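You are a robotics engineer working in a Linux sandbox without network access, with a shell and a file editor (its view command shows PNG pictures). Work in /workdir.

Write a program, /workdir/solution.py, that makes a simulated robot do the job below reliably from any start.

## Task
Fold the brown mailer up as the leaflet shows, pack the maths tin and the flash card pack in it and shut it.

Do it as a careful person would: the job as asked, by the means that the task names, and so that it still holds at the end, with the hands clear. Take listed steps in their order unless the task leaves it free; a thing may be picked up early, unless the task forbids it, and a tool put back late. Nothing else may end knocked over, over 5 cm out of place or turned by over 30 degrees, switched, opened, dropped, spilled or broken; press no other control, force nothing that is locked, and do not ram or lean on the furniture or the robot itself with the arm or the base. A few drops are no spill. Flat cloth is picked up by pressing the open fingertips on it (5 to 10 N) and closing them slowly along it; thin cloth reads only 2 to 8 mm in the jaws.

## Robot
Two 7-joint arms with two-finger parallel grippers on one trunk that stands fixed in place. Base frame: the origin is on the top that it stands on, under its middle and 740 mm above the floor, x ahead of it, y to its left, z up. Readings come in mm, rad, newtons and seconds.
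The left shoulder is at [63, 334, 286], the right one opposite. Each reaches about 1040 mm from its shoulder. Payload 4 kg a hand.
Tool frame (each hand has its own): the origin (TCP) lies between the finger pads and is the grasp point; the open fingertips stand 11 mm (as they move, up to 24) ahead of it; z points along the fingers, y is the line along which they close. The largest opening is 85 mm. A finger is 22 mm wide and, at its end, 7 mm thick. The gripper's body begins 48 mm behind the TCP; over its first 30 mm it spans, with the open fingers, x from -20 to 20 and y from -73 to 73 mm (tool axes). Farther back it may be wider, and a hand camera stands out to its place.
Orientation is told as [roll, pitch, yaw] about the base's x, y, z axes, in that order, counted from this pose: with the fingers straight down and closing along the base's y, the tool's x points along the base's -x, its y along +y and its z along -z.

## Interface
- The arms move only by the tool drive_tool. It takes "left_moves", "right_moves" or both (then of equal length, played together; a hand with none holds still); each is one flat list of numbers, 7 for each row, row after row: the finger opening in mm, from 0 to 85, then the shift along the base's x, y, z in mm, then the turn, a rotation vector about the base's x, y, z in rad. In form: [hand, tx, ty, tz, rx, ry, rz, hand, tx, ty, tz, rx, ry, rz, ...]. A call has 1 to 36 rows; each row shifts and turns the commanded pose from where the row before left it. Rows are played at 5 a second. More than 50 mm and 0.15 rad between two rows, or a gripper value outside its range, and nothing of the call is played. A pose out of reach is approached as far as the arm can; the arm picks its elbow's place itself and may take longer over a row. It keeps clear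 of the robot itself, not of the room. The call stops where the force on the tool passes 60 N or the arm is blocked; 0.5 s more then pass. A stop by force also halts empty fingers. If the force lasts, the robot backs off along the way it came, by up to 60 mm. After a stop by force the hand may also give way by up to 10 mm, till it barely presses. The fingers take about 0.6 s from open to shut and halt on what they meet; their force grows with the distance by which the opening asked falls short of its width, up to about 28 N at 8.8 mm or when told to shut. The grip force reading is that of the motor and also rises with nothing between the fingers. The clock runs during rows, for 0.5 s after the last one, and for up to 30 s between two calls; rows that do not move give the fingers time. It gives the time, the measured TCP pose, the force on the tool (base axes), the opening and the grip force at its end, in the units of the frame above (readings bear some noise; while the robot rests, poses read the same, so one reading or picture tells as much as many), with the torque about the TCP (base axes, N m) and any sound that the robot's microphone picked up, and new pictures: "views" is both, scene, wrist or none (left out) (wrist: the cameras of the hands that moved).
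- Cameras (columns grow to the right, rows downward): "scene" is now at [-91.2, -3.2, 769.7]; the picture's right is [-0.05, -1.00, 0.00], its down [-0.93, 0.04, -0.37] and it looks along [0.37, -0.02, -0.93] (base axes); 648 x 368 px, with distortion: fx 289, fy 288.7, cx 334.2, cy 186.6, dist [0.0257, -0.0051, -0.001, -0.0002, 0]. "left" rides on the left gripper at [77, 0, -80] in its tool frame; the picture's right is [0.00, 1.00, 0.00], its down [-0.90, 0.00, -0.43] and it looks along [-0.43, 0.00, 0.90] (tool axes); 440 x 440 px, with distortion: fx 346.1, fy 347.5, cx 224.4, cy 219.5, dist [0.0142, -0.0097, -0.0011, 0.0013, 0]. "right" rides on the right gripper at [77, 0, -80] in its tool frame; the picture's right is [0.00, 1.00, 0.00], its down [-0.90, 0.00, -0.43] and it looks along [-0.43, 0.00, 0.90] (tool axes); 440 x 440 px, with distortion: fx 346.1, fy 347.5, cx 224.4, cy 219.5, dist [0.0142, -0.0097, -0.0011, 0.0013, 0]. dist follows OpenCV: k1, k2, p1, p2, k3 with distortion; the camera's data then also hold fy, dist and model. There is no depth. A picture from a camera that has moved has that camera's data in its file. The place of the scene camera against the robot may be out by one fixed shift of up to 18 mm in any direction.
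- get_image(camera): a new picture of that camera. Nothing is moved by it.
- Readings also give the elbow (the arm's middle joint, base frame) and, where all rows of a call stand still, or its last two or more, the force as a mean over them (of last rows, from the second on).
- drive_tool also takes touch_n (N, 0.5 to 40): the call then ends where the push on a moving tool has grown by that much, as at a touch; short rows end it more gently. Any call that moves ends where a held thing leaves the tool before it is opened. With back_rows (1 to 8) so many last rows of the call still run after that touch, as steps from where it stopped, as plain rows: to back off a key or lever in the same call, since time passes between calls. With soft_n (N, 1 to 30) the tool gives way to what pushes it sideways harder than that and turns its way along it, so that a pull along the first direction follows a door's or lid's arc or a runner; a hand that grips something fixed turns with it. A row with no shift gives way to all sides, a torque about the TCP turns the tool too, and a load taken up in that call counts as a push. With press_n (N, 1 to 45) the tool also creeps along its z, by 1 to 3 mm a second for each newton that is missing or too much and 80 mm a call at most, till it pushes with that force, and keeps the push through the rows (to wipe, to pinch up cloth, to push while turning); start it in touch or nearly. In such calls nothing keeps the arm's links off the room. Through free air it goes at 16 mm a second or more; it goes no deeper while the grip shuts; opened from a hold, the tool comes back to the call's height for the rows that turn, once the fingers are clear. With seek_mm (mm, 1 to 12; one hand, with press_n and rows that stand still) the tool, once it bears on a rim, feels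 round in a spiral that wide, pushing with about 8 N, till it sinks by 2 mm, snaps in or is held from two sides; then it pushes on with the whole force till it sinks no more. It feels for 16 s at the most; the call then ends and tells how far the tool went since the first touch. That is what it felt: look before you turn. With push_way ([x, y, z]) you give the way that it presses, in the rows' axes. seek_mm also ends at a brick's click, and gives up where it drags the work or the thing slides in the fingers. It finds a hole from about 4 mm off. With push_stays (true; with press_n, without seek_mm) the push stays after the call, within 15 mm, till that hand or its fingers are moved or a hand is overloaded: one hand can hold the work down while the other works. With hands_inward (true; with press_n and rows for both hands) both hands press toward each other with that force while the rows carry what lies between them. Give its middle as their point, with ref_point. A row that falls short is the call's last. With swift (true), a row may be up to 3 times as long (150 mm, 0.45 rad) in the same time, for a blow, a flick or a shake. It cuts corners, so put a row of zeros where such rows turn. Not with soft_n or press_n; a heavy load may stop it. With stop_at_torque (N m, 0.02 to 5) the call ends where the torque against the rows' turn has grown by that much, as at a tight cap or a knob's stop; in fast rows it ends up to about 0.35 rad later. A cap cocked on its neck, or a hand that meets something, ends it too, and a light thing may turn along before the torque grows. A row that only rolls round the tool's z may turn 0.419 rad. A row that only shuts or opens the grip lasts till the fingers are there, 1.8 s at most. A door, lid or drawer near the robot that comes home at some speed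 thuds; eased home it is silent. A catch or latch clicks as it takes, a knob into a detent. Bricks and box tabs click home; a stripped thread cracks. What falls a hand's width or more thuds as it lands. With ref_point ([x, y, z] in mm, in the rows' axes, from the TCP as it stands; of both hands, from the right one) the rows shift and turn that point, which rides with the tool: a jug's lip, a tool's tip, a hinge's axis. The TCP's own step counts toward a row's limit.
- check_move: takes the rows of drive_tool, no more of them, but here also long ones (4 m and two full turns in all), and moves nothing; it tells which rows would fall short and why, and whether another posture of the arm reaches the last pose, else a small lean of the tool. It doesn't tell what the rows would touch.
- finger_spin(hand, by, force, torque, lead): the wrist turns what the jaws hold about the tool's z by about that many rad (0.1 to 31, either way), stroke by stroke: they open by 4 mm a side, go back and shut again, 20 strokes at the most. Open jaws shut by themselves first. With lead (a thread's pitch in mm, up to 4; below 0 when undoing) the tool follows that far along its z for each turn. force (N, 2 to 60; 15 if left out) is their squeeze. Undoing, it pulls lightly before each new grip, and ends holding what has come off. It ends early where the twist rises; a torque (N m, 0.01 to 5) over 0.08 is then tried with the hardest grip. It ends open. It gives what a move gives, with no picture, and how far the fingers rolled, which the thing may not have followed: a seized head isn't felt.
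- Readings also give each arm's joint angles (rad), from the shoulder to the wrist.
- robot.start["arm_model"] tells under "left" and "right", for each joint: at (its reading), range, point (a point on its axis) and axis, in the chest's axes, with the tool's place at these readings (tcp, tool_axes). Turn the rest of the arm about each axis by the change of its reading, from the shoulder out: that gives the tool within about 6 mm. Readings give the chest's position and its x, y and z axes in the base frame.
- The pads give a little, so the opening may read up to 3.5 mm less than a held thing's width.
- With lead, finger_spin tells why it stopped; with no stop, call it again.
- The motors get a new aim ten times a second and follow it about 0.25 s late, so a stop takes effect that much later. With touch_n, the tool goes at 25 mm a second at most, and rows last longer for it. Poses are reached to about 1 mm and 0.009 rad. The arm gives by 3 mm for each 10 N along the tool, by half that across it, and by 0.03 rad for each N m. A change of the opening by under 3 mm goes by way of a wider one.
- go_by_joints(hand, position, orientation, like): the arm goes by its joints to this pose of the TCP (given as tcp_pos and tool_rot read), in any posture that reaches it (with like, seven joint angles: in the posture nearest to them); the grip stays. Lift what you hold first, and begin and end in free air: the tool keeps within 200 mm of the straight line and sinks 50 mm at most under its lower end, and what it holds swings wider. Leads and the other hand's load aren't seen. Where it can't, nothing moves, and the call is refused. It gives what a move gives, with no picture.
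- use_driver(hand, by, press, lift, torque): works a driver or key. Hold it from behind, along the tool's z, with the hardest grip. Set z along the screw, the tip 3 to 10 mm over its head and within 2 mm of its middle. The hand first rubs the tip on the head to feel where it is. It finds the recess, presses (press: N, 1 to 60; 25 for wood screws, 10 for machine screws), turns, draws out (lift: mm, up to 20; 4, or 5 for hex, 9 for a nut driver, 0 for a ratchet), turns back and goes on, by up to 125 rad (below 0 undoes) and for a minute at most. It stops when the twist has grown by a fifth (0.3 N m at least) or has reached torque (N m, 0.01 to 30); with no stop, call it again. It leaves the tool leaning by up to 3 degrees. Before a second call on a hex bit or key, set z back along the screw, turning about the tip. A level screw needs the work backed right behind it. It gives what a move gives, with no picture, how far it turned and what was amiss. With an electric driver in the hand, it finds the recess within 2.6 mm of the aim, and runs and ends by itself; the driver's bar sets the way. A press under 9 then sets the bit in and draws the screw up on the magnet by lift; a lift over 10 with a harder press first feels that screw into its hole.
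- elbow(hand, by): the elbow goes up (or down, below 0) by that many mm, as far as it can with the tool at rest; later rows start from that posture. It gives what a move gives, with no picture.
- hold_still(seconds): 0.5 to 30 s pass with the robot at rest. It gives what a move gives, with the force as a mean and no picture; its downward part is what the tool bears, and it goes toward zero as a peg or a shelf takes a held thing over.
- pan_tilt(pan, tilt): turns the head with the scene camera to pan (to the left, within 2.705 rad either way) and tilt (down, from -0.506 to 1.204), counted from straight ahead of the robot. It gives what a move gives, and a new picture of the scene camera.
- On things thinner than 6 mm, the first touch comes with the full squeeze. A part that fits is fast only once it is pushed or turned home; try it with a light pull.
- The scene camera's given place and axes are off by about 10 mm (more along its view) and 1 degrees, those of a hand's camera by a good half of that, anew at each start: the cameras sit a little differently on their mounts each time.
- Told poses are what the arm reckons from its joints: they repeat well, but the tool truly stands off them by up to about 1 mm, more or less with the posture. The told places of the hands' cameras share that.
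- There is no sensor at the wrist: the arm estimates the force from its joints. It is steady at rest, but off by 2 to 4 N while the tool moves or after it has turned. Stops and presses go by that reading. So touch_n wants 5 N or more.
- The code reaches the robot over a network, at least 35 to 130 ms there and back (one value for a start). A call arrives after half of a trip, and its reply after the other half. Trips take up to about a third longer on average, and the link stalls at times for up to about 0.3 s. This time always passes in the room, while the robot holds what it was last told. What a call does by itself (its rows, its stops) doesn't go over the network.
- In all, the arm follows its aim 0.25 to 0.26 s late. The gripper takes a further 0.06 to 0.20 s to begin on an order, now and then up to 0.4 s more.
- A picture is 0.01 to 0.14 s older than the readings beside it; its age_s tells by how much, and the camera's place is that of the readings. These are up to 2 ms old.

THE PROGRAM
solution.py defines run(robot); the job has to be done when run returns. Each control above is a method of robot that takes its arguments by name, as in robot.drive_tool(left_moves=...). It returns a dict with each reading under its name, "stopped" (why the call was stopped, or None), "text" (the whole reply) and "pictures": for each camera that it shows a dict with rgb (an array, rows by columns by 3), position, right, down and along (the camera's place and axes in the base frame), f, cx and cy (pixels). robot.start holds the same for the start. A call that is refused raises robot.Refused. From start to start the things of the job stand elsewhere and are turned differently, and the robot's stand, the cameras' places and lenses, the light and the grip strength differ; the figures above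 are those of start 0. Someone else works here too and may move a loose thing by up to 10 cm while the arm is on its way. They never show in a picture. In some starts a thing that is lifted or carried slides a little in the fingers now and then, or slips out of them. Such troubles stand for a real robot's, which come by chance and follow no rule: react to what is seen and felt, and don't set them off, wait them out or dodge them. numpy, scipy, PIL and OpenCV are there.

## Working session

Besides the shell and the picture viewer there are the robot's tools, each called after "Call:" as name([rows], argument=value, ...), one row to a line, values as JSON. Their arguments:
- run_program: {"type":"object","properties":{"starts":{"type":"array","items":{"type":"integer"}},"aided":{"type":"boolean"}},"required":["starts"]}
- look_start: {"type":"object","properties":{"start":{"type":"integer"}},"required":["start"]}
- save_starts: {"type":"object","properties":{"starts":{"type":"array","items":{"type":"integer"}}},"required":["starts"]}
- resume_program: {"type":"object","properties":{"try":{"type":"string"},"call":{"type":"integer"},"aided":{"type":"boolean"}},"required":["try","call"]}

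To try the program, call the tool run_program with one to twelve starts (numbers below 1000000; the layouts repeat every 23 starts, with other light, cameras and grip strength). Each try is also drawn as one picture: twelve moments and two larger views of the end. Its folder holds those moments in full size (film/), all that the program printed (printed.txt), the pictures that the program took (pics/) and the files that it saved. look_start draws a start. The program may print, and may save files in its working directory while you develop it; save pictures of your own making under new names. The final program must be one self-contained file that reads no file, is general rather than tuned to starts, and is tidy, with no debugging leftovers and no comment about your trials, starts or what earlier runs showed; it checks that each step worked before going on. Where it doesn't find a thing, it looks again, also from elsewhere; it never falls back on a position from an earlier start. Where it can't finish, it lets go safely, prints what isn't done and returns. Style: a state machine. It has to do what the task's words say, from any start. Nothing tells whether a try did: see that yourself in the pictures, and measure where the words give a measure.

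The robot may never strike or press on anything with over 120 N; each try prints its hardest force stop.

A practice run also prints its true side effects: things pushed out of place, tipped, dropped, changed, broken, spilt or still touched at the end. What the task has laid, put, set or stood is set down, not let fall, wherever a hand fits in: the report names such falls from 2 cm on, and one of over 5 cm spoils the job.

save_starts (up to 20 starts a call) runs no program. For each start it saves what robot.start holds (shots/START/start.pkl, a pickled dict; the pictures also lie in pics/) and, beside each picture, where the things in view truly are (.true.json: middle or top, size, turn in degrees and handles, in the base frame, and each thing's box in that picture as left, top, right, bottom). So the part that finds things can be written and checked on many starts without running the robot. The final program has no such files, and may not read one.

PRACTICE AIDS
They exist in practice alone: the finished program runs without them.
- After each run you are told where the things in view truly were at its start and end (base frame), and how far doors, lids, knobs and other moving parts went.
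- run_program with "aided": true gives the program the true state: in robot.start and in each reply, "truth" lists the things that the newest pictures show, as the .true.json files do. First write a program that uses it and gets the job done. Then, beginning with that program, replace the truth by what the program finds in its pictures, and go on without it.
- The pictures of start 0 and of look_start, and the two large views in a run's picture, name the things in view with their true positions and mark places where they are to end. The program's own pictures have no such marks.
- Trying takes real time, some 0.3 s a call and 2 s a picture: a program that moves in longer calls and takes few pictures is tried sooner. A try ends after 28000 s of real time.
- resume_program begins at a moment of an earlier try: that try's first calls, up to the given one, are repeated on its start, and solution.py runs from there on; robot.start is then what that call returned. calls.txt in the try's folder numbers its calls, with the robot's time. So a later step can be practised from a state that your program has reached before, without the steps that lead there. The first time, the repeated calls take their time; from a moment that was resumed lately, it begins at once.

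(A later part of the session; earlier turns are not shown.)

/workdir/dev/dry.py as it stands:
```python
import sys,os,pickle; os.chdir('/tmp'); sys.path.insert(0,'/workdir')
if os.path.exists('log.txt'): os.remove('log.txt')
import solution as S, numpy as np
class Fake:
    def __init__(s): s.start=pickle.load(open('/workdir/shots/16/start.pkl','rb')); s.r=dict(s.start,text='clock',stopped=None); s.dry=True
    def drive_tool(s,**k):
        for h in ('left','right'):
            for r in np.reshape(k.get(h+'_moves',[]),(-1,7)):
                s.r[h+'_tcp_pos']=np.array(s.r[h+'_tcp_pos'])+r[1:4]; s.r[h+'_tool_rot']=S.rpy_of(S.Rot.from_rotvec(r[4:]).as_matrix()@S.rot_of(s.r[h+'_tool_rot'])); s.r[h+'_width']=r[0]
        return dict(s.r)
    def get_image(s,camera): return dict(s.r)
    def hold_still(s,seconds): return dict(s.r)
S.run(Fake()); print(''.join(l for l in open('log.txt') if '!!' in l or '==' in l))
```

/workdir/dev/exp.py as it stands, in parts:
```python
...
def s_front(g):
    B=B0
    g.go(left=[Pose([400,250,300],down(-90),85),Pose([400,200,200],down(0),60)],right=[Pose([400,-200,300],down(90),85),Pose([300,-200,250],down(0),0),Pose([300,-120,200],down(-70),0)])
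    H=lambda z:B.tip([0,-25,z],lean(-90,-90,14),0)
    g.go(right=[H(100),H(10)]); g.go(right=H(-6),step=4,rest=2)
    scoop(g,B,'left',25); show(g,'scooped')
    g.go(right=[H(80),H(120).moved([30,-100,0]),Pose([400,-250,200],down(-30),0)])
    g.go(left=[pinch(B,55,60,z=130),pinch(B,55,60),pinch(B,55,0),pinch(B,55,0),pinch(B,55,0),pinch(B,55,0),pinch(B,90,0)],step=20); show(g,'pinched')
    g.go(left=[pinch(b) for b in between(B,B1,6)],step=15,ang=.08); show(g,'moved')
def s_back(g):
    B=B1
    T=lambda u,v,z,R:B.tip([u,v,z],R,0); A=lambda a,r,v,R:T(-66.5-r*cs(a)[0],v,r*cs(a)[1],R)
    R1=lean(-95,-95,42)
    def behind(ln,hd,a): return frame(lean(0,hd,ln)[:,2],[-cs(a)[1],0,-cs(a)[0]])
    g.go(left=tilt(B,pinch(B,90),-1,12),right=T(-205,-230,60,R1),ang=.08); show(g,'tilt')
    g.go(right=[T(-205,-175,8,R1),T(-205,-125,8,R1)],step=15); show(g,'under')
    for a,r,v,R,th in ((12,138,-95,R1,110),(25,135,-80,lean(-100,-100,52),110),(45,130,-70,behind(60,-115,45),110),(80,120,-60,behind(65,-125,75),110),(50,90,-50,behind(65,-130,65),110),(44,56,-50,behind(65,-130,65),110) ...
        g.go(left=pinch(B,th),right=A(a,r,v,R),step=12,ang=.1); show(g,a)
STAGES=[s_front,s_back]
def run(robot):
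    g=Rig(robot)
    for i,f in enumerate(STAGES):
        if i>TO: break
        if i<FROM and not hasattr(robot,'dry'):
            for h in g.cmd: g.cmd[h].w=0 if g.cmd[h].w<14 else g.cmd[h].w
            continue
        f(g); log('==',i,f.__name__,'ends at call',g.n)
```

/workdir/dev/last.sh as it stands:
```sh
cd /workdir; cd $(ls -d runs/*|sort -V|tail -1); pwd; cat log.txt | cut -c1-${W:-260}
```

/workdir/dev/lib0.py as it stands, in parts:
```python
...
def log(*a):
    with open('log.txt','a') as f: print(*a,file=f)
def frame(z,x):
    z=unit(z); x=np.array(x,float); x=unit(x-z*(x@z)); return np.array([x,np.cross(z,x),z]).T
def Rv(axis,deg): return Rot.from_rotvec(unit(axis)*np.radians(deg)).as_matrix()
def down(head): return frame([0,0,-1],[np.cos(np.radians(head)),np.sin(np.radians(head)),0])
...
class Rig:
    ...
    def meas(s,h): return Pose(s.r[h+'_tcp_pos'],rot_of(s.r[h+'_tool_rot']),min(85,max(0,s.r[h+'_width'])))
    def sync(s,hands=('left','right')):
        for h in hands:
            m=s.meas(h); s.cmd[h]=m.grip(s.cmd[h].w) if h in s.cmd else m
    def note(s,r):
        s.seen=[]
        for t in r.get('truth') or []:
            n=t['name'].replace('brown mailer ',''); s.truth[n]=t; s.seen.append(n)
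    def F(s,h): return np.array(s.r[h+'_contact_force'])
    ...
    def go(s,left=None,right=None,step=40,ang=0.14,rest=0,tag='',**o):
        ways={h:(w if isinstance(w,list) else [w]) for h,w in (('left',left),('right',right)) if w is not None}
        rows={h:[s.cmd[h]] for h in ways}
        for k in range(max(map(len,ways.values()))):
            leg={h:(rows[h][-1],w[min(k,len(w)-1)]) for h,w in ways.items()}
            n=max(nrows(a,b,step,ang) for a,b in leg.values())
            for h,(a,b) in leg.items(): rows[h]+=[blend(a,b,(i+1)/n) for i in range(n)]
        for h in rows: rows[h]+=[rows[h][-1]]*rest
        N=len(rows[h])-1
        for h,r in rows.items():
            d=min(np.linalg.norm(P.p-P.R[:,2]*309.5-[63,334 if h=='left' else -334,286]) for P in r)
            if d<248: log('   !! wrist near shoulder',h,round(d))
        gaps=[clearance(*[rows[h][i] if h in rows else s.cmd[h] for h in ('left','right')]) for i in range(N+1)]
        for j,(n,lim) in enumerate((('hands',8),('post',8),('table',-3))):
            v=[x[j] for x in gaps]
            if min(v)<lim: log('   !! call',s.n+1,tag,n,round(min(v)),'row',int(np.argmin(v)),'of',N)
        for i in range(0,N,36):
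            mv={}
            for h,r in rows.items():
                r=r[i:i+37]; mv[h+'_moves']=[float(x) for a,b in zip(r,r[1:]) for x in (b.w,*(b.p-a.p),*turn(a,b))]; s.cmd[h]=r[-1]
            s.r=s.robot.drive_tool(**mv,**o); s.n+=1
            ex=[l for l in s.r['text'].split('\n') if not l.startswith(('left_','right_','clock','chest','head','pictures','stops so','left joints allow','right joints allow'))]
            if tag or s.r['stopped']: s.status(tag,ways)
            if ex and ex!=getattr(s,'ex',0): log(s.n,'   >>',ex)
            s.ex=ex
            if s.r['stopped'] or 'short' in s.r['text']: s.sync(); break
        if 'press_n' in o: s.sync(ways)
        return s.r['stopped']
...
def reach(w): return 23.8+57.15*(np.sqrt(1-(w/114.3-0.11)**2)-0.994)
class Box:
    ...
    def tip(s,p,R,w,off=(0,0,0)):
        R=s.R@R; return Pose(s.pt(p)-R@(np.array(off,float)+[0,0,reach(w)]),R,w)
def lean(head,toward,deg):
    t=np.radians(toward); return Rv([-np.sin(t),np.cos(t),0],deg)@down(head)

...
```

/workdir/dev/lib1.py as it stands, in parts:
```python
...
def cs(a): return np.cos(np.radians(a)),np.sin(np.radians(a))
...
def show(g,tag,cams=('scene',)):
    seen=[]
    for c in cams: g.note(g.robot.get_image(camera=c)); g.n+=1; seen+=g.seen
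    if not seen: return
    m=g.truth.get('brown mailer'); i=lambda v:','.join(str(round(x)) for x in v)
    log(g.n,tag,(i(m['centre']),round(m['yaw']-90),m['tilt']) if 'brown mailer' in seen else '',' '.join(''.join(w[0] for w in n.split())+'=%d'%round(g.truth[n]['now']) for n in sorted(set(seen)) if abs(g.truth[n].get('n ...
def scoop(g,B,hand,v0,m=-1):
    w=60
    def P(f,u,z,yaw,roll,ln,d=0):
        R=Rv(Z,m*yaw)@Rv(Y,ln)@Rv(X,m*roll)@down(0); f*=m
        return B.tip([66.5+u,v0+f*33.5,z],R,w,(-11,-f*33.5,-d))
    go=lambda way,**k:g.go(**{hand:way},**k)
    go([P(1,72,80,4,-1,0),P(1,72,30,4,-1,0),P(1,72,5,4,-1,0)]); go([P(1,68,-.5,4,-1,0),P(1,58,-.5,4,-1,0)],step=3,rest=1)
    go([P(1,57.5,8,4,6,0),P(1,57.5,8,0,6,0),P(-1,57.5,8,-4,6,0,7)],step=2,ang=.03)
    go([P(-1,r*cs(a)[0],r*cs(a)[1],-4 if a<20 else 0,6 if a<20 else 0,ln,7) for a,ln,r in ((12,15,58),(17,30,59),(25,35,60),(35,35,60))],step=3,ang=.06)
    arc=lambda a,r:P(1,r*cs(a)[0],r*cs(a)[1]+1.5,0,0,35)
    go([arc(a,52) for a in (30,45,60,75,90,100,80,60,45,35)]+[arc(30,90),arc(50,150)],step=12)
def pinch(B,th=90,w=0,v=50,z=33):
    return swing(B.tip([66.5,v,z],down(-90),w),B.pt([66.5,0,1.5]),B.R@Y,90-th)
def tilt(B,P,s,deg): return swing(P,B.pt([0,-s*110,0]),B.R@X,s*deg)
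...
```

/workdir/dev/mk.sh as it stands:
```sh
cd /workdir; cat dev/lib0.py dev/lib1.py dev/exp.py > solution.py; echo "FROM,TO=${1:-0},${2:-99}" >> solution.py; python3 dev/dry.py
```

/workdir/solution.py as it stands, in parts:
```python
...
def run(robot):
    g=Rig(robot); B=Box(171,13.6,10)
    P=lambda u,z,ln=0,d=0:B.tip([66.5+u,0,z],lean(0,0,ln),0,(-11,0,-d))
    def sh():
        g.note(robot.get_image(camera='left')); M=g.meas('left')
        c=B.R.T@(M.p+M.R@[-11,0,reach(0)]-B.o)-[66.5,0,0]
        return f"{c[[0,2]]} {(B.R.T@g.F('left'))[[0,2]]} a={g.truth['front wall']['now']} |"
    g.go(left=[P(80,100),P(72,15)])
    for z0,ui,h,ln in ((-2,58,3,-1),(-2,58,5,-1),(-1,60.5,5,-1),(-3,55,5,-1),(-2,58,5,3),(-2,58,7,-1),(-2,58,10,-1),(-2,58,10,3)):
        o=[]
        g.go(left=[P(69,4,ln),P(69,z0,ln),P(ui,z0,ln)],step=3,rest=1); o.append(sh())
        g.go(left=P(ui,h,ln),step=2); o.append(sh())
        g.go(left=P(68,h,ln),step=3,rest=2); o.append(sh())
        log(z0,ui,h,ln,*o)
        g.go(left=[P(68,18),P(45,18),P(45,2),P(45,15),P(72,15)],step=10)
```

Call:
resume_program(try="018_start16", call=3, aided=true)

```text
start 16: the program ran to its end; ended at 86 s after 57 calls; force stops 0; side effects: kit box is still touched; picture: runs/020_start16/film.png
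truly, at the start (base frame, mm): brown mailer middle [171.0, 14.0, 2.0], turned 100.0 degrees; maths tin middle [202.0, -367.0, 9.0], turned -158.0 degrees; brown mailer inside top [167.0, 13.0, 3.0], turned 100.0 degrees; flash card pack middle [217.0, 353.0, 9.0], turned 176.0 degrees; brown mailer left front ear middle [290.0, -103.0, 2.0], turned to -0.0 degrees (shut 90.0, open 0.0); brown mailer left inner wall middle [207.0, -192.0, 2.0], turned to 0.0 degrees (shut 90.0, open 0.0); brown mailer left wall top middle [201.0, -159.0, 2.0], turned to 0.0 degrees (shut 90.0, open 0.0); brown mailer front wall middle [268.0, 30.0, 2.0], turned to 0.0 degrees (shut 90.0, open 0.0); brown mailer left outer wall middle [195.0, -124.0, 2.0], turned to 0.0 degrees (shut 90.0, open 0.0); brown mailer right front ear middle [244.0, 163.0, 2.0], turned to -0.0 degrees (shut 90.0, open 0.0); brown mailer right outer wall middle [147.0, 152.0, 2.0], turned to 0.0 degrees (shut 90.0, open 0.0); brown mailer right wall top middle [141.0, 186.0, 2.0], turned to 0.0 degrees (shut 90.0, open 0.0); brown mailer left back ear middle [99.0, -136.0, 2.0], turned to 0.0 degrees (shut 90.0, open 0.0); brown mailer right inner wall middle [136.0, 220.0, 2.0], turned to 0.0 degrees (shut 90.0, open 0.0)
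truly, at the end (base frame, mm): brown mailer middle [172.0, 14.0, 2.0], turned 100.0 degrees; maths tin middle [202.0, -367.0, 9.0], turned -158.0 degrees; brown mailer inside top [168.0, 13.0, 3.0], turned 100.0 degrees; flash card pack middle [217.0, 353.0, 9.0], turned 176.0 degrees; brown mailer front wall middle [268.0, 31.0, 2.0], turned to 0.2 degrees (shut 90.0, open 0.0); brown mailer back wall middle [75.0, -3.0, 2.0], turned to 0.0 degrees (shut 90.0, open 0.0); brown mailer left outer wall middle [195.0, -124.0, 2.0], turned to 0.0 degrees (shut 90.0, open 0.0); brown mailer left back ear middle [99.0, -135.0, 2.0], turned to 0.0 degrees (shut 90.0, open 0.0); brown mailer left front ear middle [290.0, -102.0, 2.0], turned to 0.0 degrees (shut 90.0, open 0.0); brown mailer left wall top middle [201.0, -158.0, 2.0], turned to -0.0 degrees (shut 90.0, open 0.0); brown mailer right front ear middle [244.0, 164.0, 2.0], turned to -0.0 degrees (shut 90.0, open 0.0); brown mailer right outer wall middle [148.0, 152.0, 2.0], turned to 0.0 degrees (shut 90.0, open 0.0); brown mailer left inner wall middle [207.0, -192.0, 2.0], turned to -0.0 degrees (shut 90.0, open 0.0); brown mailer right back ear middle [53.0, 130.0, 2.0], turned to 0.0 degrees (shut 90.0, open 0.0); brown mailer lid middle [-20.0, -19.0, 2.0], turned to -0.0 degrees (shut 90.0, open 0.0); brown mailer right wall top middle [142.0, 186.0, 2.0], turned to -0.0 degrees (shut 90.0, open 0.0)
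truly, parts that move: brown mailer left front ear turns from 90 (shut) to 0 (open) degrees: -0 at the start, -0 to -0 on the way, 0 at the end; brown mailer left inner wall turns from 90 (shut) to 0 (open) degrees: 0 at the start, 0 to 0 on the way, -0 at the end; brown mailer left wall top turns from 90 (shut) to 0 (open) degrees: 0 at the start, 0 to 0 on the way, -0 at the end; brown mailer front wall turns from 90 (shut) to 0 (open) degrees: 0 at the start, 0 to 0.2 on the way, 0.2 at the end; brown mailer left outer wall turns from 90 (shut) to 0 (open) degrees: 0 at the start, 0 to 0 on the way, 0 at the end; brown mailer right front ear turns from 90 (shut) to 0 (open) degrees: -0 at the start, -0 to -0 on the way, -0 at the end; brown mailer right outer wall turns from 90 (shut) to 0 (open) degrees: 0 at the start, 0 to 0 on the way, 0 at the end; brown mailer right wall top turns from 90 (shut) to 0 (open) degrees: 0 at the start, 0 to 0 on the way, -0 at the end
```

```bash
W=200 . /workdir/dev/last.sh
```

```text
/workdir/runs/020_start16
-2 58 3 -1 [59.7  0.3] [5.7 4.2] a=0.0 | [58.7  3.4] [ 3.1 -0.1] a=0.0 | [67.8  3.5] [3.2 0.6] a=0.0 |
-2 58 5 -1 [60.1  0.1] [5.9 3.6] a=0.0 | [58.4  5.3] [ 3.2 -0.7] a=0.0 | [68.8  5.6] [ 2.7 -0.1] a=0.0 |
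-1 60.5 5 -1 [61.9  0.2] [5.  3.2] a=0.0 | [61.6  5.2] [3.3 0.5] a=0.0 | [69.1  5.6] [2.9 0.4] a=0.0 |
-3 55 5 -1 [58.5  0.2] [6.3 5.5] a=0.0 | [56.2  5.8] [ 2.1 -0.6] a=0.2 | [69.2  5.6] [ 1.6 -1.1] a=0.2 |
-2 58 5 3 [62.2  1.1] [7.2 5.9] a=0.2 | [59.2  6.2] [2.4 0.2] a=0.2 | [69.3  6. ] [2.6 0. ] a=0.2 |
-2 58 7 -1 [60.2  0.3] [5.  1.4] a=0.2 | [59.3  7.6] [ 3.1 -1. ] a=0.2 | [69.6  7.6] [2.9 0.1] a=0.2 |
-2 58 10 -1 [59.8  0.3] [5.3 1.2] a=0.2 | [59.6 10.8] [ 3.2 -1.5] a=0.2 | [70. 11.] [ 2.1 -1.2] a=0.2 |
-2 58 10 3 [62.2  1.3] [6.5 3.2] a=0.2 | [60.2 10.8] [ 2.6 -0.6] a=0.2 | [70.  10.5] [ 3.5 -0.8] a=0.2 |
```

```bash
cd /workdir; sed -i 's/B.tip(\[66.5+u,0,z\],lean(0,0,ln)/B.tip([66.5+u,25,z],lean(0,0,ln)/' solution.py
```

```text
(no output)
```

Call:
resume_program(try="018_start16", call=3, aided=true)

```text
start 16: the program ran to its end; ended at 86 s after 57 calls; force stops 0; side effects: kit box is still touched; picture: runs/021_start16/film.png
truly, at the start (base frame, mm): brown mailer middle [171.0, 14.0, 2.0], turned 100.0 degrees; maths tin middle [202.0, -367.0, 9.0], turned -158.0 degrees; brown mailer inside top [167.0, 13.0, 3.0], turned 100.0 degrees; flash card pack middle [217.0, 353.0, 9.0], turned 176.0 degrees; brown mailer left front ear middle [290.0, -103.0, 2.0], turned to -0.0 degrees (shut 90.0, open 0.0); brown mailer left inner wall middle [207.0, -192.0, 2.0], turned to 0.0 degrees (shut 90.0, open 0.0); brown mailer left wall top middle [201.0, -159.0, 2.0], turned to 0.0 degrees (shut 90.0, open 0.0); brown mailer front wall middle [268.0, 30.0, 2.0], turned to 0.0 degrees (shut 90.0, open 0.0); brown mailer left outer wall middle [195.0, -124.0, 2.0], turned to 0.0 degrees (shut 90.0, open 0.0); brown mailer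 right front ear middle [244.0, 163.0, 2.0], turned to -0.0 degrees (shut 90.0, open 0.0); brown mailer right outer wall middle [147.0, 152.0, 2.0], turned to 0.0 degrees (shut 90.0, open 0.0); brown mailer right wall top middle [141.0, 186.0, 2.0], turned to 0.0 degrees (shut 90.0, open 0.0); brown mailer left back ear middle [99.0, -136.0, 2.0], turned to 0.0 degrees (shut 90.0, open 0.0); brown mailer right inner wall middle [136.0, 220.0, 2.0], turned to 0.0 degrees (shut 90.0, open 0.0)
truly, at the end (base frame, mm): brown mailer middle [171.0, 14.0, 2.0], turned 100.0 degrees; maths tin middle [202.0, -367.0, 9.0], turned -158.0 degrees; brown mailer inside top [167.0, 14.0, 3.0], turned 100.0 degrees; flash card pack middle [217.0, 353.0, 9.0], turned 176.0 degrees; brown mailer front wall middle [267.0, 31.0, 2.0], turned to 0.3 degrees (shut 90.0, open 0.0); brown mailer back wall middle [74.0, -3.0, 2.0], turned to 0.0 degrees (shut 90.0, open 0.0); brown mailer left outer wall middle [196.0, -124.0, 2.0], turned to 0.0 degrees (shut 90.0, open 0.0); brown mailer right front ear middle [242.0, 164.0, 2.0], turned to -0.0 degrees (shut 90.0, open 0.0); brown mailer left back ear middle [99.0, -136.0, 2.0], turned to 0.0 degrees (shut 90.0, open 0.0); brown mailer left wall top middle [202.0, -158.0, 2.0], turned to -0.0 degrees (shut 90.0, open 0.0); brown mailer right outer wall middle [146.0, 152.0, 2.0], turned to 0.0 degrees (shut 90.0, open 0.0); brown mailer left inner wall middle [208.0, -192.0, 2.0], turned to -0.0 degrees (shut 90.0, open 0.0); brown mailer right back ear middle [52.0, 130.0, 2.0], turned to 0.0 degrees (shut 90.0, open 0.0); brown mailer lid middle [-21.0, -20.0, 2.0], turned to -0.0 degrees (shut 90.0, open 0.0); brown mailer right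 wall top middle [140.0, 186.0, 2.0], turned to -0.0 degrees (shut 90.0, open 0.0); brown mailer left lid wing middle [-1.0, -139.0, 2.0], turned to 0.0 degrees (shut 90.0, open 0.0)
truly, parts that move: brown mailer left front ear turns from 90 (shut) to 0 (open) degrees: -0 at the start, -0 to -0 on the way, 0 at the end; brown mailer left inner wall turns from 90 (shut) to 0 (open) degrees: 0 at the start, 0 to 0 on the way, -0 at the end; brown mailer left wall top turns from 90 (shut) to 0 (open) degrees: 0 at the start, 0 to 0 on the way, -0 at the end; brown mailer front wall turns from 90 (shut) to 0 (open) degrees: 0 at the start, 0 to 7.6 on the way, 0.3 at the end; brown mailer left outer wall turns from 90 (shut) to 0 (open) degrees: 0 at the start, 0 to 0 on the way, 0 at the end; brown mailer right front ear turns from 90 (shut) to 0 (open) degrees: -0 at the start, -0 to -0 on the way, -0 at the end; brown mailer right outer wall turns from 90 (shut) to 0 (open) degrees: 0 at the start, 0 to 0 on the way, 0 at the end; brown mailer right wall top turns from 90 (shut) to 0 (open) degrees: 0 at the start, 0 to 0 on the way, -0 at the end
```

```bash
W=200 . /workdir/dev/last.sh
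```

```text
/workdir/runs/021_start16
-2 58 3 -1 [63.3  0.2] [10.5  3.3] a=0.0 | [63.3  3.6] [11.3 -1.4] a=3.0 | [68.9  3.3] [3.1 0.6] a=1.3 |
-2 58 5 -1 [63.3  0.3] [9.3 3.6] a=0.2 | [62.8  5.4] [ 9.7 -2.2] a=4.9 | [68.8  5.3] [ 3.  -0.4] a=1.2 |
-1 60.5 5 -1 [63.2  0.3] [6.8 2.3] a=0.7 | [63.3  4.6] [ 7.6 -1.4] a=4.8 | [69.2  5.9] [2.6 0.3] a=1.1 |
-3 55 5 -1 [63.4  0.3] [13.8  4.6] a=0.5 | [62.6  6. ] [13.1 -1.8] a=5.8 | [69.6  5.5] [ 1.8 -1.1] a=1.2 |
-2 58 5 3 [62.8  1.1] [7.  5.8] a=0.9 | [62.6  5.6] [ 6.4 -1.5] a=4.8 | [69.6  5.6] [2.3 0. ] a=1.1 |
-2 58 7 -1 [62.8 -0.2] [8.8 0.6] a=1.1 | [62.4  7.4] [ 8.9 -3.1] a=7.6 | [69.8  7.7] [ 3.  -0.4] a=0.8 |
-2 58 10 -1 [62.8  0.3] [8.9 0.6] a=0.7 | [62.3  9.7] [ 6.6 -1.6] a=6.4 | [70.5 10.6] [ 1.8 -1.4] a=0.2 |
-2 58 10 3 [63.1  1. ] [7.6 2.3] a=0.2 | [62.1  9.5] [ 7.2 -3.1] a=6.3 | [70.5 10.4] [ 3.1 -1.4] a=0.3 |
```

```bash
cd /workdir; python3 - <<'E'
s=open('dev/lib1.py').read()
a=s.index('def scoop'); b=s.index('def pinch')
s=s[:a]+'''def scoop(g,B,hand,v0):
    P=lambda u,z,ln=0:B.tip([66.5+u,v0,z],lean(0,0,ln),0,(-11,0,0))
    arc=lambda a,r,ln:P(r*cs(a)[0],r*cs(a)[1],ln)
    go=lambda way,**k:g.go(**{hand:way},**k)
    go([P(72,80),P(72,30),P(72,6)]); go([P(70,-1.5),P(52,-1.5)],step=3,rest=1); show(g,'push',(hand,))
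    go([arc(8,52,0),arc(20,52,10),arc(40,53,20)],step=3); show(g,'lift',(hand,))
    go([arc(38,72,20),P(75,14,30)],step=6); show(g,'rest',(hand,))
    go([P(52,14,30)]+[arc(a,52,30) for a in (30,45,60,75,90,102,80,60,45,35)]+[arc(30,90,30),arc(50,150,30)],step=12)
'''+s[b:]
open('dev/lib1.py','w').write(s)
s=open('dev/exp.py').read()
a=s.index('def s_back'); b=s.index('STAGES=')
s=s[:a]+'''def take(g,B,v):
    g.go(left=[pinch(B,55,50,v,z=110),pinch(B,55,50,v)]+[pinch(B,55,0,v)]*4+[pinch(B,90,0,v)],step=20); show(g,'pinched')
    assert g.r['left_width']>1 or hasattr(g.robot,'dry')
def s_back(g):
    B=B1
    T=lambda u,v,z,R:B.tip([u,v,z],R,0); A=lambda a,r,v,R:T(-66.5-r*cs(a)[0],v,r*cs(a)[1],R)
    R1=lean(90,-90,73)
    g.go(left=tilt(B,pinch(B,90),-1,12),right=[T(-205,-300,180,down(0)),T(-205,-300,180,lean(90,-90,20)),T(-205,-220,60,R1)],ang=.12); show(g,'tilt')
    g.go(right=[T(-208,-175,14,R1),T(-208,-100,14,R1)],step=15); show(g,'under')
    g.go(left=[pinch(B,90),pinch(B,50),pinch(B,50,50),pinch(B,50,50),pinch(B,50,50,z=100)],step=20,ang=.1); show(g,'released')
    H=lambda z:B.tip([20,40,z],lean(-90,0,12),0)
    g.go(left=[H(90),H(20)]); g.go(left=H(-3),step=5); show(g,'hold')
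    for a in (20,45,70,85):
        g.go(right=A(a,142,-100,Rv(Y,a/2)@R1),step=15); show(g,a)
    g.go(right=[A(a,142,v,Rv(Y,a/2)@R1) for a,v in ((60,-100),(35,-100),(35,-200))],step=25); show(g,'free')
    g.go(left=H(90)); take(g,B,50)
def s_back2(g):
    B=B1
    T=lambda u,v,z,R:B.tip([u,v,z],R,0); A=lambda a,r,v,R:T(-66.5-r*cs(a)[0],v,r*cs(a)[1],R)
    R=frame(lean(0,-105,65)[:,2],-X)
    g.go(right=[A(35,142,-200,R),A(32,135,-200,R),A(32,135,-70,R)]); show(g,'in')
    for a,r,th in ((60,130,90),(85,122,90),(105,115,72),(120,110,55),(135,105,45),(105,115,72),(60,120,90)):
        g.go(left=pinch(B,th),right=A(a,r,-70,R),step=15,ang=.1); show(g,a)
    g.go(right=[A(50,120,-70,R),A(50,120,-220,R)]); show(g,'free')
'''+s[b:]
s=s.replace("[s_front,s_back]","[s_front,s_back,s_back2]").replace("H(-6)","H(-8)").replace("B.tip([0,-25,z],lean(-90,-90,14),0)","B.tip([-5,-30,z],lean(-90,-90,14),0)").replace("scoop(g,B,'left',25)","scoop(g,B,'left',22)")
s=s.replace("    g.go(left=[pinch(B,55,60,z=130),pinch(B,55,60),pinch(B,55,0),pinch(B,55,0),pinch(B,55,0),pinch(B,55,0),pinch(B,90,0)],step=20); show(g,'pinched')","    take(g,B,50)")
open('dev/exp.py','w').write(s)
E
sh dev/mk.sh
```

```text
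== 0 s_front ends at call 17
== 1 s_back ends at call 39
== 2 s_back2 ends at call 57
```

Call:
run_program(starts=[16], aided=true)

```text
start 16: the program ran to its end; ended at 89 s after 57 calls; force stops 1, the hardest at 60 N; side effects: none; picture: runs/022_start16/film.png
truly, at the start (base frame, mm): brown mailer middle [171.0, 14.0, 2.0], turned 100.0 degrees; maths tin middle [202.0, -367.0, 9.0], turned -158.0 degrees; brown mailer inside top [167.0, 13.0, 3.0], turned 100.0 degrees; flash card pack middle [217.0, 353.0, 9.0], turned 176.0 degrees; brown mailer left front ear middle [290.0, -103.0, 2.0], turned to -0.0 degrees (shut 90.0, open 0.0); brown mailer left inner wall middle [207.0, -192.0, 2.0], turned to 0.0 degrees (shut 90.0, open 0.0); brown mailer left wall top middle [201.0, -159.0, 2.0], turned to 0.0 degrees (shut 90.0, open 0.0); brown mailer front wall middle [268.0, 30.0, 2.0], turned to 0.0 degrees (shut 90.0, open 0.0); brown mailer left outer wall middle [195.0, -124.0, 2.0], turned to 0.0 degrees (shut 90.0, open 0.0); brown mailer right front ear middle [244.0, 163.0, 2.0], turned to -0.0 degrees (shut 90.0, open 0.0); brown mailer right outer wall middle [147.0, 152.0, 2.0], turned to 0.0 degrees (shut 90.0, open 0.0); brown mailer right wall top middle [141.0, 186.0, 2.0], turned to 0.0 degrees (shut 90.0, open 0.0); brown mailer left back ear middle [99.0, -136.0, 2.0], turned to 0.0 degrees (shut 90.0, open 0.0); brown mailer right inner wall middle [136.0, 220.0, 2.0], turned to 0.0 degrees (shut 90.0, open 0.0)
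truly, at the end (base frame, mm): brown mailer middle [166.0, 12.0, 2.0], turned 101.0 degrees; maths tin middle [202.0, -367.0, 9.0], turned -158.0 degrees; brown mailer inside top [162.0, 11.0, 3.0], turned 101.0 degrees; flash card pack middle [217.0, 353.0, 9.0], turned 176.0 degrees; brown mailer front wall middle [262.0, 31.0, 2.0], turned to 0.0 degrees (shut 90.0, open 0.0); brown mailer right front ear middle [234.0, 163.0, 2.0], turned to 0.0 degrees (shut 90.0, open 0.0); brown mailer right outer wall middle [138.0, 149.0, 2.0], turned to 0.1 degrees (shut 90.0, open 0.0); brown mailer right wall top middle [131.0, 183.0, 2.0], turned to -0.0 degrees (shut 90.0, open 0.0); brown mailer right inner wall middle [124.0, 217.0, 2.0], turned to -0.0 degrees (shut 90.0, open 0.0); brown mailer left front ear middle [288.0, -101.0, 2.0], turned to 0.0 degrees (shut 90.0, open 0.0); brown mailer left inner wall middle [207.0, -193.0, 2.0], turned to -0.0 degrees (shut 90.0, open 0.0); brown mailer left wall top middle [201.0, -160.0, 2.0], turned to -0.0 degrees (shut 90.0, open 0.0); brown mailer back wall middle [70.0, -8.0, 2.0], turned to 0.0 degrees (shut 90.0, open 0.0); brown mailer right back ear middle [44.0, 125.0, 2.0], turned to 0.0 degrees (shut 90.0, open 0.0); brown mailer left outer wall middle [194.0, -126.0, 2.0], turned to 0.0 degrees (shut 90.0, open 0.0); brown mailer left back ear middle [98.0, -140.0, 2.0], turned to 0.0 degrees (shut 90.0, open 0.0)
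truly, parts that move: brown mailer left front ear turns from 90 (shut) to 0 (open) degrees: -0 at the start, -0 to -0 on the way, 0 at the end; brown mailer left inner wall turns from 90 (shut) to 0 (open) degrees: 0 at the start, 0 to 0 on the way, -0 at the end; brown mailer left wall top turns from 90 (shut) to 0 (open) degrees: 0 at the start, 0 to 0 on the way, -0 at the end; brown mailer front wall turns from 90 (shut) to 0 (open) degrees: 0 at the start, 0 to 0.4 on the way, 0 at the end; brown mailer left outer wall turns from 90 (shut) to 0 (open) degrees: 0 at the start, 0 to 0 on the way, 0 at the end; brown mailer right front ear turns from 90 (shut) to 0 (open) degrees: -0 at the start, -0 to -0 on the way, 0 at the end; brown mailer right outer wall turns from 90 (shut) to 0 (open) degrees: 0 at the start, 0 to 0.1 on the way, 0.1 at the end; brown mailer right wall top turns from 90 (shut) to 0 (open) degrees: 0 at the start, 0 to 0 on the way, -0 at the end
```

```bash
W=240 . /workdir/dev/last.sh
```

```text
/workdir/runs/022_start16
5  t=16.1 l p [303.3  59.5  24.3] err [8.6 1.7 2. ] 1.4d F [ 3.5 -1.6 -0.8] w 0.0 q [ 0.8  0.6 -0.   2.1  0.1  0.4 -1.1] stopped in row 10 (right hand): the force on the tool passed its limit at 60 N (the readings are from after th
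5    >> ['stopped in row 10 (right hand): the force on the tool passed its limit at 60 N (the readings are from after the stop); the commanded pose is now the measured one']
6 push ('166,12,2', 11, 0)  | l e 0,0,0 F 4,-2,-1 w 0.0 r e 0,0,0 F 6,0,7 w 0.0
8 lift ('166,12,2', 11, 0)  | l e 0,-1,0 F 3,-3,0 w 0.0 r e 0,0,0 F 5,0,5 w 0.0
10 rest ('166,12,2', 11, 0)  | l e 0,-1,1 F 2,-3,-1 w 0.0 r e 0,0,0 F 4,0,6 w 0.0
12 scooped ('166,12,2', 11, 0)  | l e 1,-1,1 F 2,-4,-1 w 0.0 r e 0,0,0 F 5,0,4 w 0.0
15 pinched ('166,12,2', 11, 0)  | l e 0,0,0 F 2,-1,1 w 0.0 r e 0,1,0 F 6,0,2 w 0.0
17 moved ('166,12,2', 11, 0)  | l e 1,0,1 F 2,-2,0 w 0.0 r e 0,1,0 F 7,0,2 w 0.0
== 0 s_front ends at call 17
19 tilt ('166,12,2', 11, 0)  | l e 1,0,1 F 3,-2,-1 w 0.0 r e 1,1,-1 F 2,1,2 w 0.0
21 under ('166,12,2', 11, 0)  | l e 0,0,1 F 3,-2,-1 w 0.0 r e 3,0,2 F 6,-1,11 w 0.0
23 released ('166,12,2', 11, 0)  | l e 1,0,2 F 2,-3,-1 w 50.0 r e 3,0,2 F 5,-2,12 w 0.0
26 hold ('166,12,2', 11, 0)  | l e 1,0,6 F 3,0,13 w 0.0 r e 2,0,2 F 5,-1,11 w 0.0
28 20 ('166,12,2', 11, 0)  | l e 1,0,6 F 2,0,13 w 0.0 r e 1,0,0 F 1,2,2 w 0.0
30 45 ('166,12,2', 11, 0)  | l e 1,0,6 F 3,0,13 w 0.0 r e 1,1,-1 F 0,1,2 w 0.0
32 70 ('166,12,2', 11, 0)  | l e 1,0,6 F 3,0,13 w 0.0 r e 1,0,0 F 2,1,2 w 0.0
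34 85 ('166,12,2', 11, 0)  | l e 1,0,6 F 3,0,13 w 0.0 r e 1,0,0 F 1,2,4 w 0.0
36 free ('166,12,2', 11, 0)  | l e 1,0,6 F 3,0,13 w 0.0 r e 1,0,0 F 2,2,2 w 0.0
39 pinched ('166,12,2', 11, 0)  | l e 2,0,1 F 3,-3,-2 w 0.0 r e 1,0,0 F 2,2,0 w 0.0
== 1 s_back ends at call 39
41 in ('166,12,2', 11, 0)  | l e 1,1,1 F 2,-3,-2 w 0.0 r e 2,0,0 F -2,0,0 w 0.0
43 60 ('166,12,2', 11, 0)  | l e 1,1,1 F 2,-3,-2 w 0.0 r e 2,0,-1 F -1,2,0 w 0.0
45 85 ('166,12,2', 11, 0)  | l e 1,1,1 F 2,-3,-2 w 0.0 r e 2,0,-1 F -2,0,-2 w 0.0
47 105 ('166,12,2', 11, 0)  | l e 2,0,1 F 3,-2,-1 w 0.0 r e 2,0,-1 F -2,0,-1 w 0.0
49 120 ('166,12,2', 11, 0)  | l e 1,0,1 F 3,-2,-1 w 0.0 r e 1,0,-1 F -2,2,1 w 0.0
51 135 ('166,12,2', 11, 0)  | l e 2,0,1 F 3,-1,-2 w 0.0 r e 2,0,-1 F -1,-1,1 w 0.0
53 105 ('166,12,2', 11, 0)  | l e 2,1,2 F 2,-1,0 w 0.0 r e 2,0,-1 F -2,3,0 w 0.0
55 60 ('166,12,2', 11, 0)  | l e 2,0,1 F 2,-2,0 w 0.0 r e 1,0,-1 F -1,1,0 w 0.0
57 free ('166,12,2', 11, 0)  | l e 2,1,1 F 3,-2,0 w 0.0 r e 1,0,-1 F -1,0,0 w 0.0
== 2 s_back2 ends at call 57
```

```bash
cd /workdir; python3 - <<'E'
s=open('dev/lib0.py').read()
s=s.replace("s.sync(); break","s.sync(); raise Halt()")+"\nclass Halt(Exception): pass\nDRY=False\n"
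open('dev/lib0.py','w').write(s)
s=open('dev/dry.py').read().replace("S.run(","S.DRY=True; S.run("); open('dev/dry.py','w').write(s)
s=open('dev/lib1.py').read().replace("P(52,-1.5)","P(53,-1.5)").replace("arc(8,52,0),arc(20,52,10),arc(40,53,20)","arc(8,53,0),arc(20,53,10),arc(40,54,20)"); open('dev/lib1.py','w').write(s)
s=open('dev/exp.py').read()
s=s.replace("assert g.r['left_width']>1 or hasattr(g.robot,'dry')","if g.r['left_width']<1 and not DRY: raise Halt()").replace("hasattr(robot,'dry')","DRY").replace("        f(g); log(","        try: f(g)\n        except Halt: return\n        log(").replace("H(-8)","H(-3)")
open('dev/exp.py','w').write(s)
E
sh dev/mk.sh
```

```text
== 0 s_front ends at call 17
== 1 s_back ends at call 39
== 2 s_back2 ends at call 57
```

Call:
run_program(starts=[16], aided=true)

```text
start 16: the program ran to its end; ended at 37 s after 15 calls; force stops 0; side effects: none; picture: runs/023_start16/film.png
truly, at the start (base frame, mm): brown mailer middle [171.0, 14.0, 2.0], turned 100.0 degrees; maths tin middle [202.0, -367.0, 9.0], turned -158.0 degrees; brown mailer inside top [167.0, 13.0, 3.0], turned 100.0 degrees; flash card pack middle [217.0, 353.0, 9.0], turned 176.0 degrees; brown mailer left front ear middle [290.0, -103.0, 2.0], turned to -0.0 degrees (shut 90.0, open 0.0); brown mailer left inner wall middle [207.0, -192.0, 2.0], turned to 0.0 degrees (shut 90.0, open 0.0); brown mailer left wall top middle [201.0, -159.0, 2.0], turned to 0.0 degrees (shut 90.0, open 0.0); brown mailer front wall middle [268.0, 30.0, 2.0], turned to 0.0 degrees (shut 90.0, open 0.0); brown mailer left outer wall middle [195.0, -124.0, 2.0], turned to 0.0 degrees (shut 90.0, open 0.0); brown mailer right front ear middle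 [244.0, 163.0, 2.0], turned to -0.0 degrees (shut 90.0, open 0.0); brown mailer right outer wall middle [147.0, 152.0, 2.0], turned to 0.0 degrees (shut 90.0, open 0.0); brown mailer right wall top middle [141.0, 186.0, 2.0], turned to 0.0 degrees (shut 90.0, open 0.0); brown mailer left back ear middle [99.0, -136.0, 2.0], turned to 0.0 degrees (shut 90.0, open 0.0); brown mailer right inner wall middle [136.0, 220.0, 2.0], turned to 0.0 degrees (shut 90.0, open 0.0)
truly, at the end (base frame, mm): brown mailer middle [166.0, 12.0, 2.0], turned 101.0 degrees; maths tin middle [202.0, -367.0, 9.0], turned -158.0 degrees; brown mailer inside top [162.0, 11.0, 3.0], turned 101.0 degrees; flash card pack middle [217.0, 353.0, 9.0], turned 176.0 degrees; brown mailer front wall middle [262.0, 31.0, 2.0], turned to 0.0 degrees (shut 90.0, open 0.0); brown mailer right front ear middle [234.0, 163.0, 2.0], turned to 0.0 degrees (shut 90.0, open 0.0); brown mailer right outer wall middle [139.0, 149.0, 2.0], turned to 0.0 degrees (shut 90.0, open 0.0); brown mailer right wall top middle [132.0, 183.0, 2.0], turned to -0.0 degrees (shut 90.0, open 0.0); brown mailer right inner wall middle [125.0, 217.0, 2.0], turned to -0.0 degrees (shut 90.0, open 0.0); brown mailer back wall middle [70.0, -7.0, 2.0], turned to 0.0 degrees (shut 90.0, open 0.0); brown mailer left front ear middle [287.0, -101.0, 2.0], turned to 0.0 degrees (shut 90.0, open 0.0); brown mailer right back ear middle [45.0, 125.0, 2.0], turned to 0.0 degrees (shut 90.0, open 0.0); brown mailer left outer wall middle [194.0, -125.0, 2.0], turned to 0.1 degrees (shut 90.0, open 0.0); brown mailer left wall top middle [200.0, -160.0, 2.0], turned to -0.0 degrees (shut 90.0, open 0.0); brown mailer left back ear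 middle [98.0, -139.0, 2.0], turned to 0.0 degrees (shut 90.0, open 0.0); brown mailer left inner wall middle [207.0, -193.0, 2.0], turned to -0.0 degrees (shut 90.0, open 0.0)
truly, parts that move: brown mailer left front ear turns from 90 (shut) to 0 (open) degrees: -0 at the start, -0 to -0 on the way, 0 at the end; brown mailer left inner wall turns from 90 (shut) to 0 (open) degrees: 0 at the start, 0 to 0 on the way, -0 at the end; brown mailer left wall top turns from 90 (shut) to 0 (open) degrees: 0 at the start, 0 to 0 on the way, -0 at the end; brown mailer front wall turns from 90 (shut) to 0 (open) degrees: 0 at the start, 0 to 0 on the way, 0 at the end; brown mailer left outer wall turns from 90 (shut) to 0 (open) degrees: 0 at the start, 0 to 0.1 on the way, 0.1 at the end; brown mailer right front ear turns from 90 (shut) to 0 (open) degrees: -0 at the start, -0 to -0 on the way, 0 at the end; brown mailer right outer wall turns from 90 (shut) to 0 (open) degrees: 0 at the start, 0 to 0 on the way, 0 at the end; brown mailer right wall top turns from 90 (shut) to 0 (open) degrees: 0 at the start, 0 to 0 on the way, -0 at the end
```

```bash
W=240 . /workdir/dev/last.sh
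```

```text
/workdir/runs/023_start16
6 push ('168,12,2', 11, 0)  | l e 6,1,2 F 15,4,1 w 0.0 r e 0,-1,9 F -1,-1,29 w 0.0
8 lift ('166,12,2', 11, 0)  | l e -1,-2,0 F 3,-2,1 w 0.0 r e 0,-1,9 F 0,-2,29 w 0.0
10 rest ('166,12,2', 11, 0)  | l e -1,-1,1 F 1,-3,-2 w 0.0 r e 0,-1,9 F -1,-2,30 w 0.0
12 scooped ('166,12,2', 11, 0)  | l e -1,-1,1 F 2,-4,0 w 0.0 r e 0,-1,9 F 0,-2,29 w 0.0
15 pinched ('166,12,2', 11, 0)  | l e -1,0,0 F 2,-1,1 w 0.0 r e 0,0,-1 F 6,0,2 w 0.0
```

```bash
cd /workdir; cat dev/lib0.py dev/lib1.py > solution.py; cat >> solution.py <<'EOF'
def run(robot):
    g=Rig(robot); B=Box(171,13.6,10); w=60; m=-1; v0=15
    def sh():
        g.note(robot.get_image(camera='left')); M=g.meas('left')
        c=[B.R.T@(M.p+M.R@[-11,k*33.5,reach(w)]-B.o)-[66.5,0,0] for k in (1,-1)]
        return f"{c[0][[0,2]]} {c[1][[0,2]]} {(B.R.T@g.F('left'))[[0,2]]} a={g.truth['front wall']['now']} {g.truth['brown mailer']['centre'][:2]}|"
    first=True
    for du,dy,dz in ((0,0,0),(2,0,0),(3,0,0),(2,1.5,1),(2,-1.5,-1),(0,1.5,-1),(-2,0,1),(-3,0,0)):
        def P(f,u,z,yaw,roll,ln,d=0):
            R=Rv(Z,m*yaw+dy)@Rv(Y,ln)@Rv(X,m*roll)@down(0); f*=m
            return B.tip([66.5+u+du,v0+f*33.5,z+dz],R,w,(-11,-f*33.5,-d))
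        if first: g.go(left=[P(1,80,100,4,0,0),P(1,72,15,4,0,0)]); first=False
        o=[]
        g.go(left=[P(1,70,4,4,-.7,-1),P(1,69,-1.5,4,-.7,-1),P(1,57,-1.5,4,-.7,-1)],step=3,rest=1)
        g.go(left=[P(1,57,3.7,4,4.5,-1),P(1,57,3.7,0,4.5,-1),P(-1,57,3.5,-4,4.5,-1,5)],step=2,ang=.03); o.append(sh())
        g.go(left=[P(-1,56.5,10,-4,4.5,14,5)],step=2,ang=.05); o.append(sh())
        log(du,dy,dz,*o)
        g.go(left=[P(1,70,18,0,0,0),P(1,45,22,0,0,0),P(1,45,1,0,0,0),P(1,45,15,0,0,0),P(1,72,15,0,0,0)],step=10)
EOF
```

```text
(no output)
```

Call:
resume_program(try="023_start16", call=3, aided=true)

```text
start 16: the program ran to its end; ended at 97 s after 49 calls; force stops 0; side effects: kit box is still touched; picture: runs/024_start16/film.png
truly, at the start (base frame, mm): brown mailer middle [171.0, 14.0, 2.0], turned 100.0 degrees; maths tin middle [202.0, -367.0, 9.0], turned -158.0 degrees; brown mailer inside top [167.0, 13.0, 3.0], turned 100.0 degrees; flash card pack middle [217.0, 353.0, 9.0], turned 176.0 degrees; brown mailer left front ear middle [290.0, -103.0, 2.0], turned to -0.0 degrees (shut 90.0, open 0.0); brown mailer left inner wall middle [207.0, -192.0, 2.0], turned to 0.0 degrees (shut 90.0, open 0.0); brown mailer left wall top middle [201.0, -159.0, 2.0], turned to 0.0 degrees (shut 90.0, open 0.0); brown mailer front wall middle [268.0, 30.0, 2.0], turned to 0.0 degrees (shut 90.0, open 0.0); brown mailer left outer wall middle [195.0, -124.0, 2.0], turned to 0.0 degrees (shut 90.0, open 0.0); brown mailer right front ear middle [244.0, 163.0, 2.0], turned to -0.0 degrees (shut 90.0, open 0.0); brown mailer right outer wall middle [147.0, 152.0, 2.0], turned to 0.0 degrees (shut 90.0, open 0.0); brown mailer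 right wall top middle [141.0, 186.0, 2.0], turned to 0.0 degrees (shut 90.0, open 0.0); brown mailer left back ear middle [99.0, -136.0, 2.0], turned to 0.0 degrees (shut 90.0, open 0.0); brown mailer right inner wall middle [136.0, 220.0, 2.0], turned to 0.0 degrees (shut 90.0, open 0.0)
truly, at the end (base frame, mm): brown mailer middle [170.0, 14.0, 2.0], turned 100.0 degrees; maths tin middle [202.0, -367.0, 9.0], turned -158.0 degrees; brown mailer inside top [166.0, 13.0, 3.0], turned 100.0 degrees; flash card pack middle [217.0, 353.0, 9.0], turned 176.0 degrees; brown mailer front wall middle [267.0, 31.0, 2.0], turned to 0.0 degrees (shut 90.0, open 0.0); brown mailer back wall middle [74.0, -4.0, 2.0], turned to 0.0 degrees (shut 90.0, open 0.0); brown mailer left outer wall middle [195.0, -124.0, 2.0], turned to 0.0 degrees (shut 90.0, open 0.0); brown mailer right front ear middle [241.0, 164.0, 2.0], turned to 0.0 degrees (shut 90.0, open 0.0); brown mailer left back ear middle [99.0, -136.0, 2.0], turned to 0.0 degrees (shut 90.0, open 0.0); brown mailer left wall top middle [202.0, -158.0, 2.0], turned to -0.0 degrees (shut 90.0, open 0.0); brown mailer left inner wall middle [208.0, -192.0, 2.0], turned to -0.0 degrees (shut 90.0, open 0.0); brown mailer right outer wall middle [145.0, 151.0, 2.0], turned to 0.0 degrees (shut 90.0, open 0.0); brown mailer lid middle [-21.0, -21.0, 2.0], turned to -0.0 degrees (shut 90.0, open 0.0); brown mailer right back ear middle [51.0, 129.0, 2.0], turned to 0.0 degrees (shut 90.0, open 0.0); brown mailer left lid wing middle [-1.0, -140.0, 2.0], turned to 0.0 degrees (shut 90.0, open 0.0); brown mailer right wall top middle [139.0, 186.0, 2.0], turned to -0.0 degrees (shut 90.0, open 0.0)
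truly, parts that move: brown mailer left front ear turns from 90 (shut) to 0 (open) degrees: -0 at the start, -0 to -0 on the way, 0 at the end; brown mailer left inner wall turns from 90 (shut) to 0 (open) degrees: 0 at the start, 0 to 0 on the way, -0 at the end; brown mailer left wall top turns from 90 (shut) to 0 (open) degrees: 0 at the start, 0 to 0 on the way, -0 at the end; brown mailer front wall turns from 90 (shut) to 0 (open) degrees: 0 at the start, 0 to 8.8 on the way, 0 at the end; brown mailer left outer wall turns from 90 (shut) to 0 (open) degrees: 0 at the start, 0 to 0 on the way, 0 at the end; brown mailer right front ear turns from 90 (shut) to 0 (open) degrees: -0 at the start, -0 to -0 on the way, 0 at the end; brown mailer right outer wall turns from 90 (shut) to 0 (open) degrees: 0 at the start, 0 to 0 on the way, 0 at the end; brown mailer right wall top turns from 90 (shut) to 0 (open) degrees: 0 at the start, 0 to 0 on the way, -0 at the end
```

```bash
W=200 . /workdir/dev/last.sh
```

```text
/workdir/runs/024_start16
0 0 0 [67.   5.2] [63.  -0.1] [14.5  4.1] a=4.3 [171.0, 14.0]| [65.7 10.1] [60.3  4.9] [8. 1.] a=8.8 [170.0, 14.0]|
2 0 0 [66.2  4.5] [62.3 -0.4] [8.4 4.5] a=2.5 [170.0, 14.0]| [66.4 10.1] [60.9  4.9] [7.  0.8] a=7.0 [170.0, 14.0]|
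3 0 0 [66.4  4.3] [62.3 -0.5] [5.5 5.9] a=1.2 [170.0, 14.0]| [67.1 10. ] [61.7  5. ] [4.3 2. ] a=5.4 [170.0, 14.0]|
2 1.5 1 [68.   4.7] [62.2 -0.4] [6.3 4.3] a=1.1 [170.0, 14.0]| [69.1  9.9] [61.6  4.9] [6.3 2.2] a=5.4 [170.0, 14.0]|
2 -1.5 -1 [65.2  2.9] [62.5 -2.2] [6.1 4.9] a=0.0 [170.0, 14.0]| [65.2  7.9] [61.4  3.1] [4.4 3.5] a=2.6 [170.0, 14.0]|
0 1.5 -1 [67.7  3.2] [62.  -1.5] [5.9 8.7] a=1.1 [170.0, 14.0]| [68.6  8.2] [61.4  3.7] [6.9 4.9] a=3.6 [170.0, 14.0]|
-2 0 1 [66.4  4. ] [62.2 -0.7] [10.3  5.6] a=2.5 [170.0, 14.0]| [66.5  9.5] [60.9  4.5] [8.8 2.6] a=6.7 [170.0, 14.0]|
-3 0 0 [65.8  2.9] [61.9 -1.6] [9.5 8.5] a=2.2 [170.0, 14.0]| [66.3  8.1] [60.7  3.6] [9.3 5.4] a=6.3 [170.0, 14.0]|
```

```bash
cd /workdir; cat dev/lib0.py dev/lib1.py > solution.py; cat >> solution.py <<'EOF'
def run(robot):
    g=Rig(robot); B=Box(171,13.6,10)
    def sh():
        g.note(robot.get_image(camera='left')); M=g.meas('left')
        c=B.R.T@(M.p+M.R@[-11,0,reach(0)]-B.o)-[66.5,0,0]
        return f"{c[[0,2]]} {(B.R.T@g.F('left'))[[0,2]]} a={g.truth['front wall']['now']} |"
    first=True
    for prime,du,dz,dl in ((0,0,0,0),(0,0,-2,0),(0,2,0,0),(1,0,0,0),(1,2,1,.5),(1,3,-1,-.5),(1,-2,0,0),(0,0,-4,0)):
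        P=lambda u,z,ln=0:B.tip([66.5+u+du,22,z+dz],lean(0,0,ln+dl),0,(-11,0,0))
        if first: g.go(left=[P(80,100),P(72,15)]); first=False
        o=[]
        g.go(left=[P(69,4,-1),P(68,-1.5,-1),P(57,-1.5,-1)],step=3,rest=1)
        if prime: g.go(left=[P(57,4.5,-1),P(67,3,-1),P(67,-1.5,-1),P(57,-1.5,-1)],step=2,rest=1)
        o.append(sh())
        g.go(left=[P(57,22*cs(l)[1]-1.5,l) for l in (8,16,25)],step=2,ang=.05); o.append(sh())
        log(prime,du,dz,dl,*o,g.truth['brown mailer']['centre'])
        dz=0
        g.go(left=[P(70,22),P(45,22),P(45,0),P(45,15),P(72,15)],step=10)
EOF
```

```text
(no output)
```

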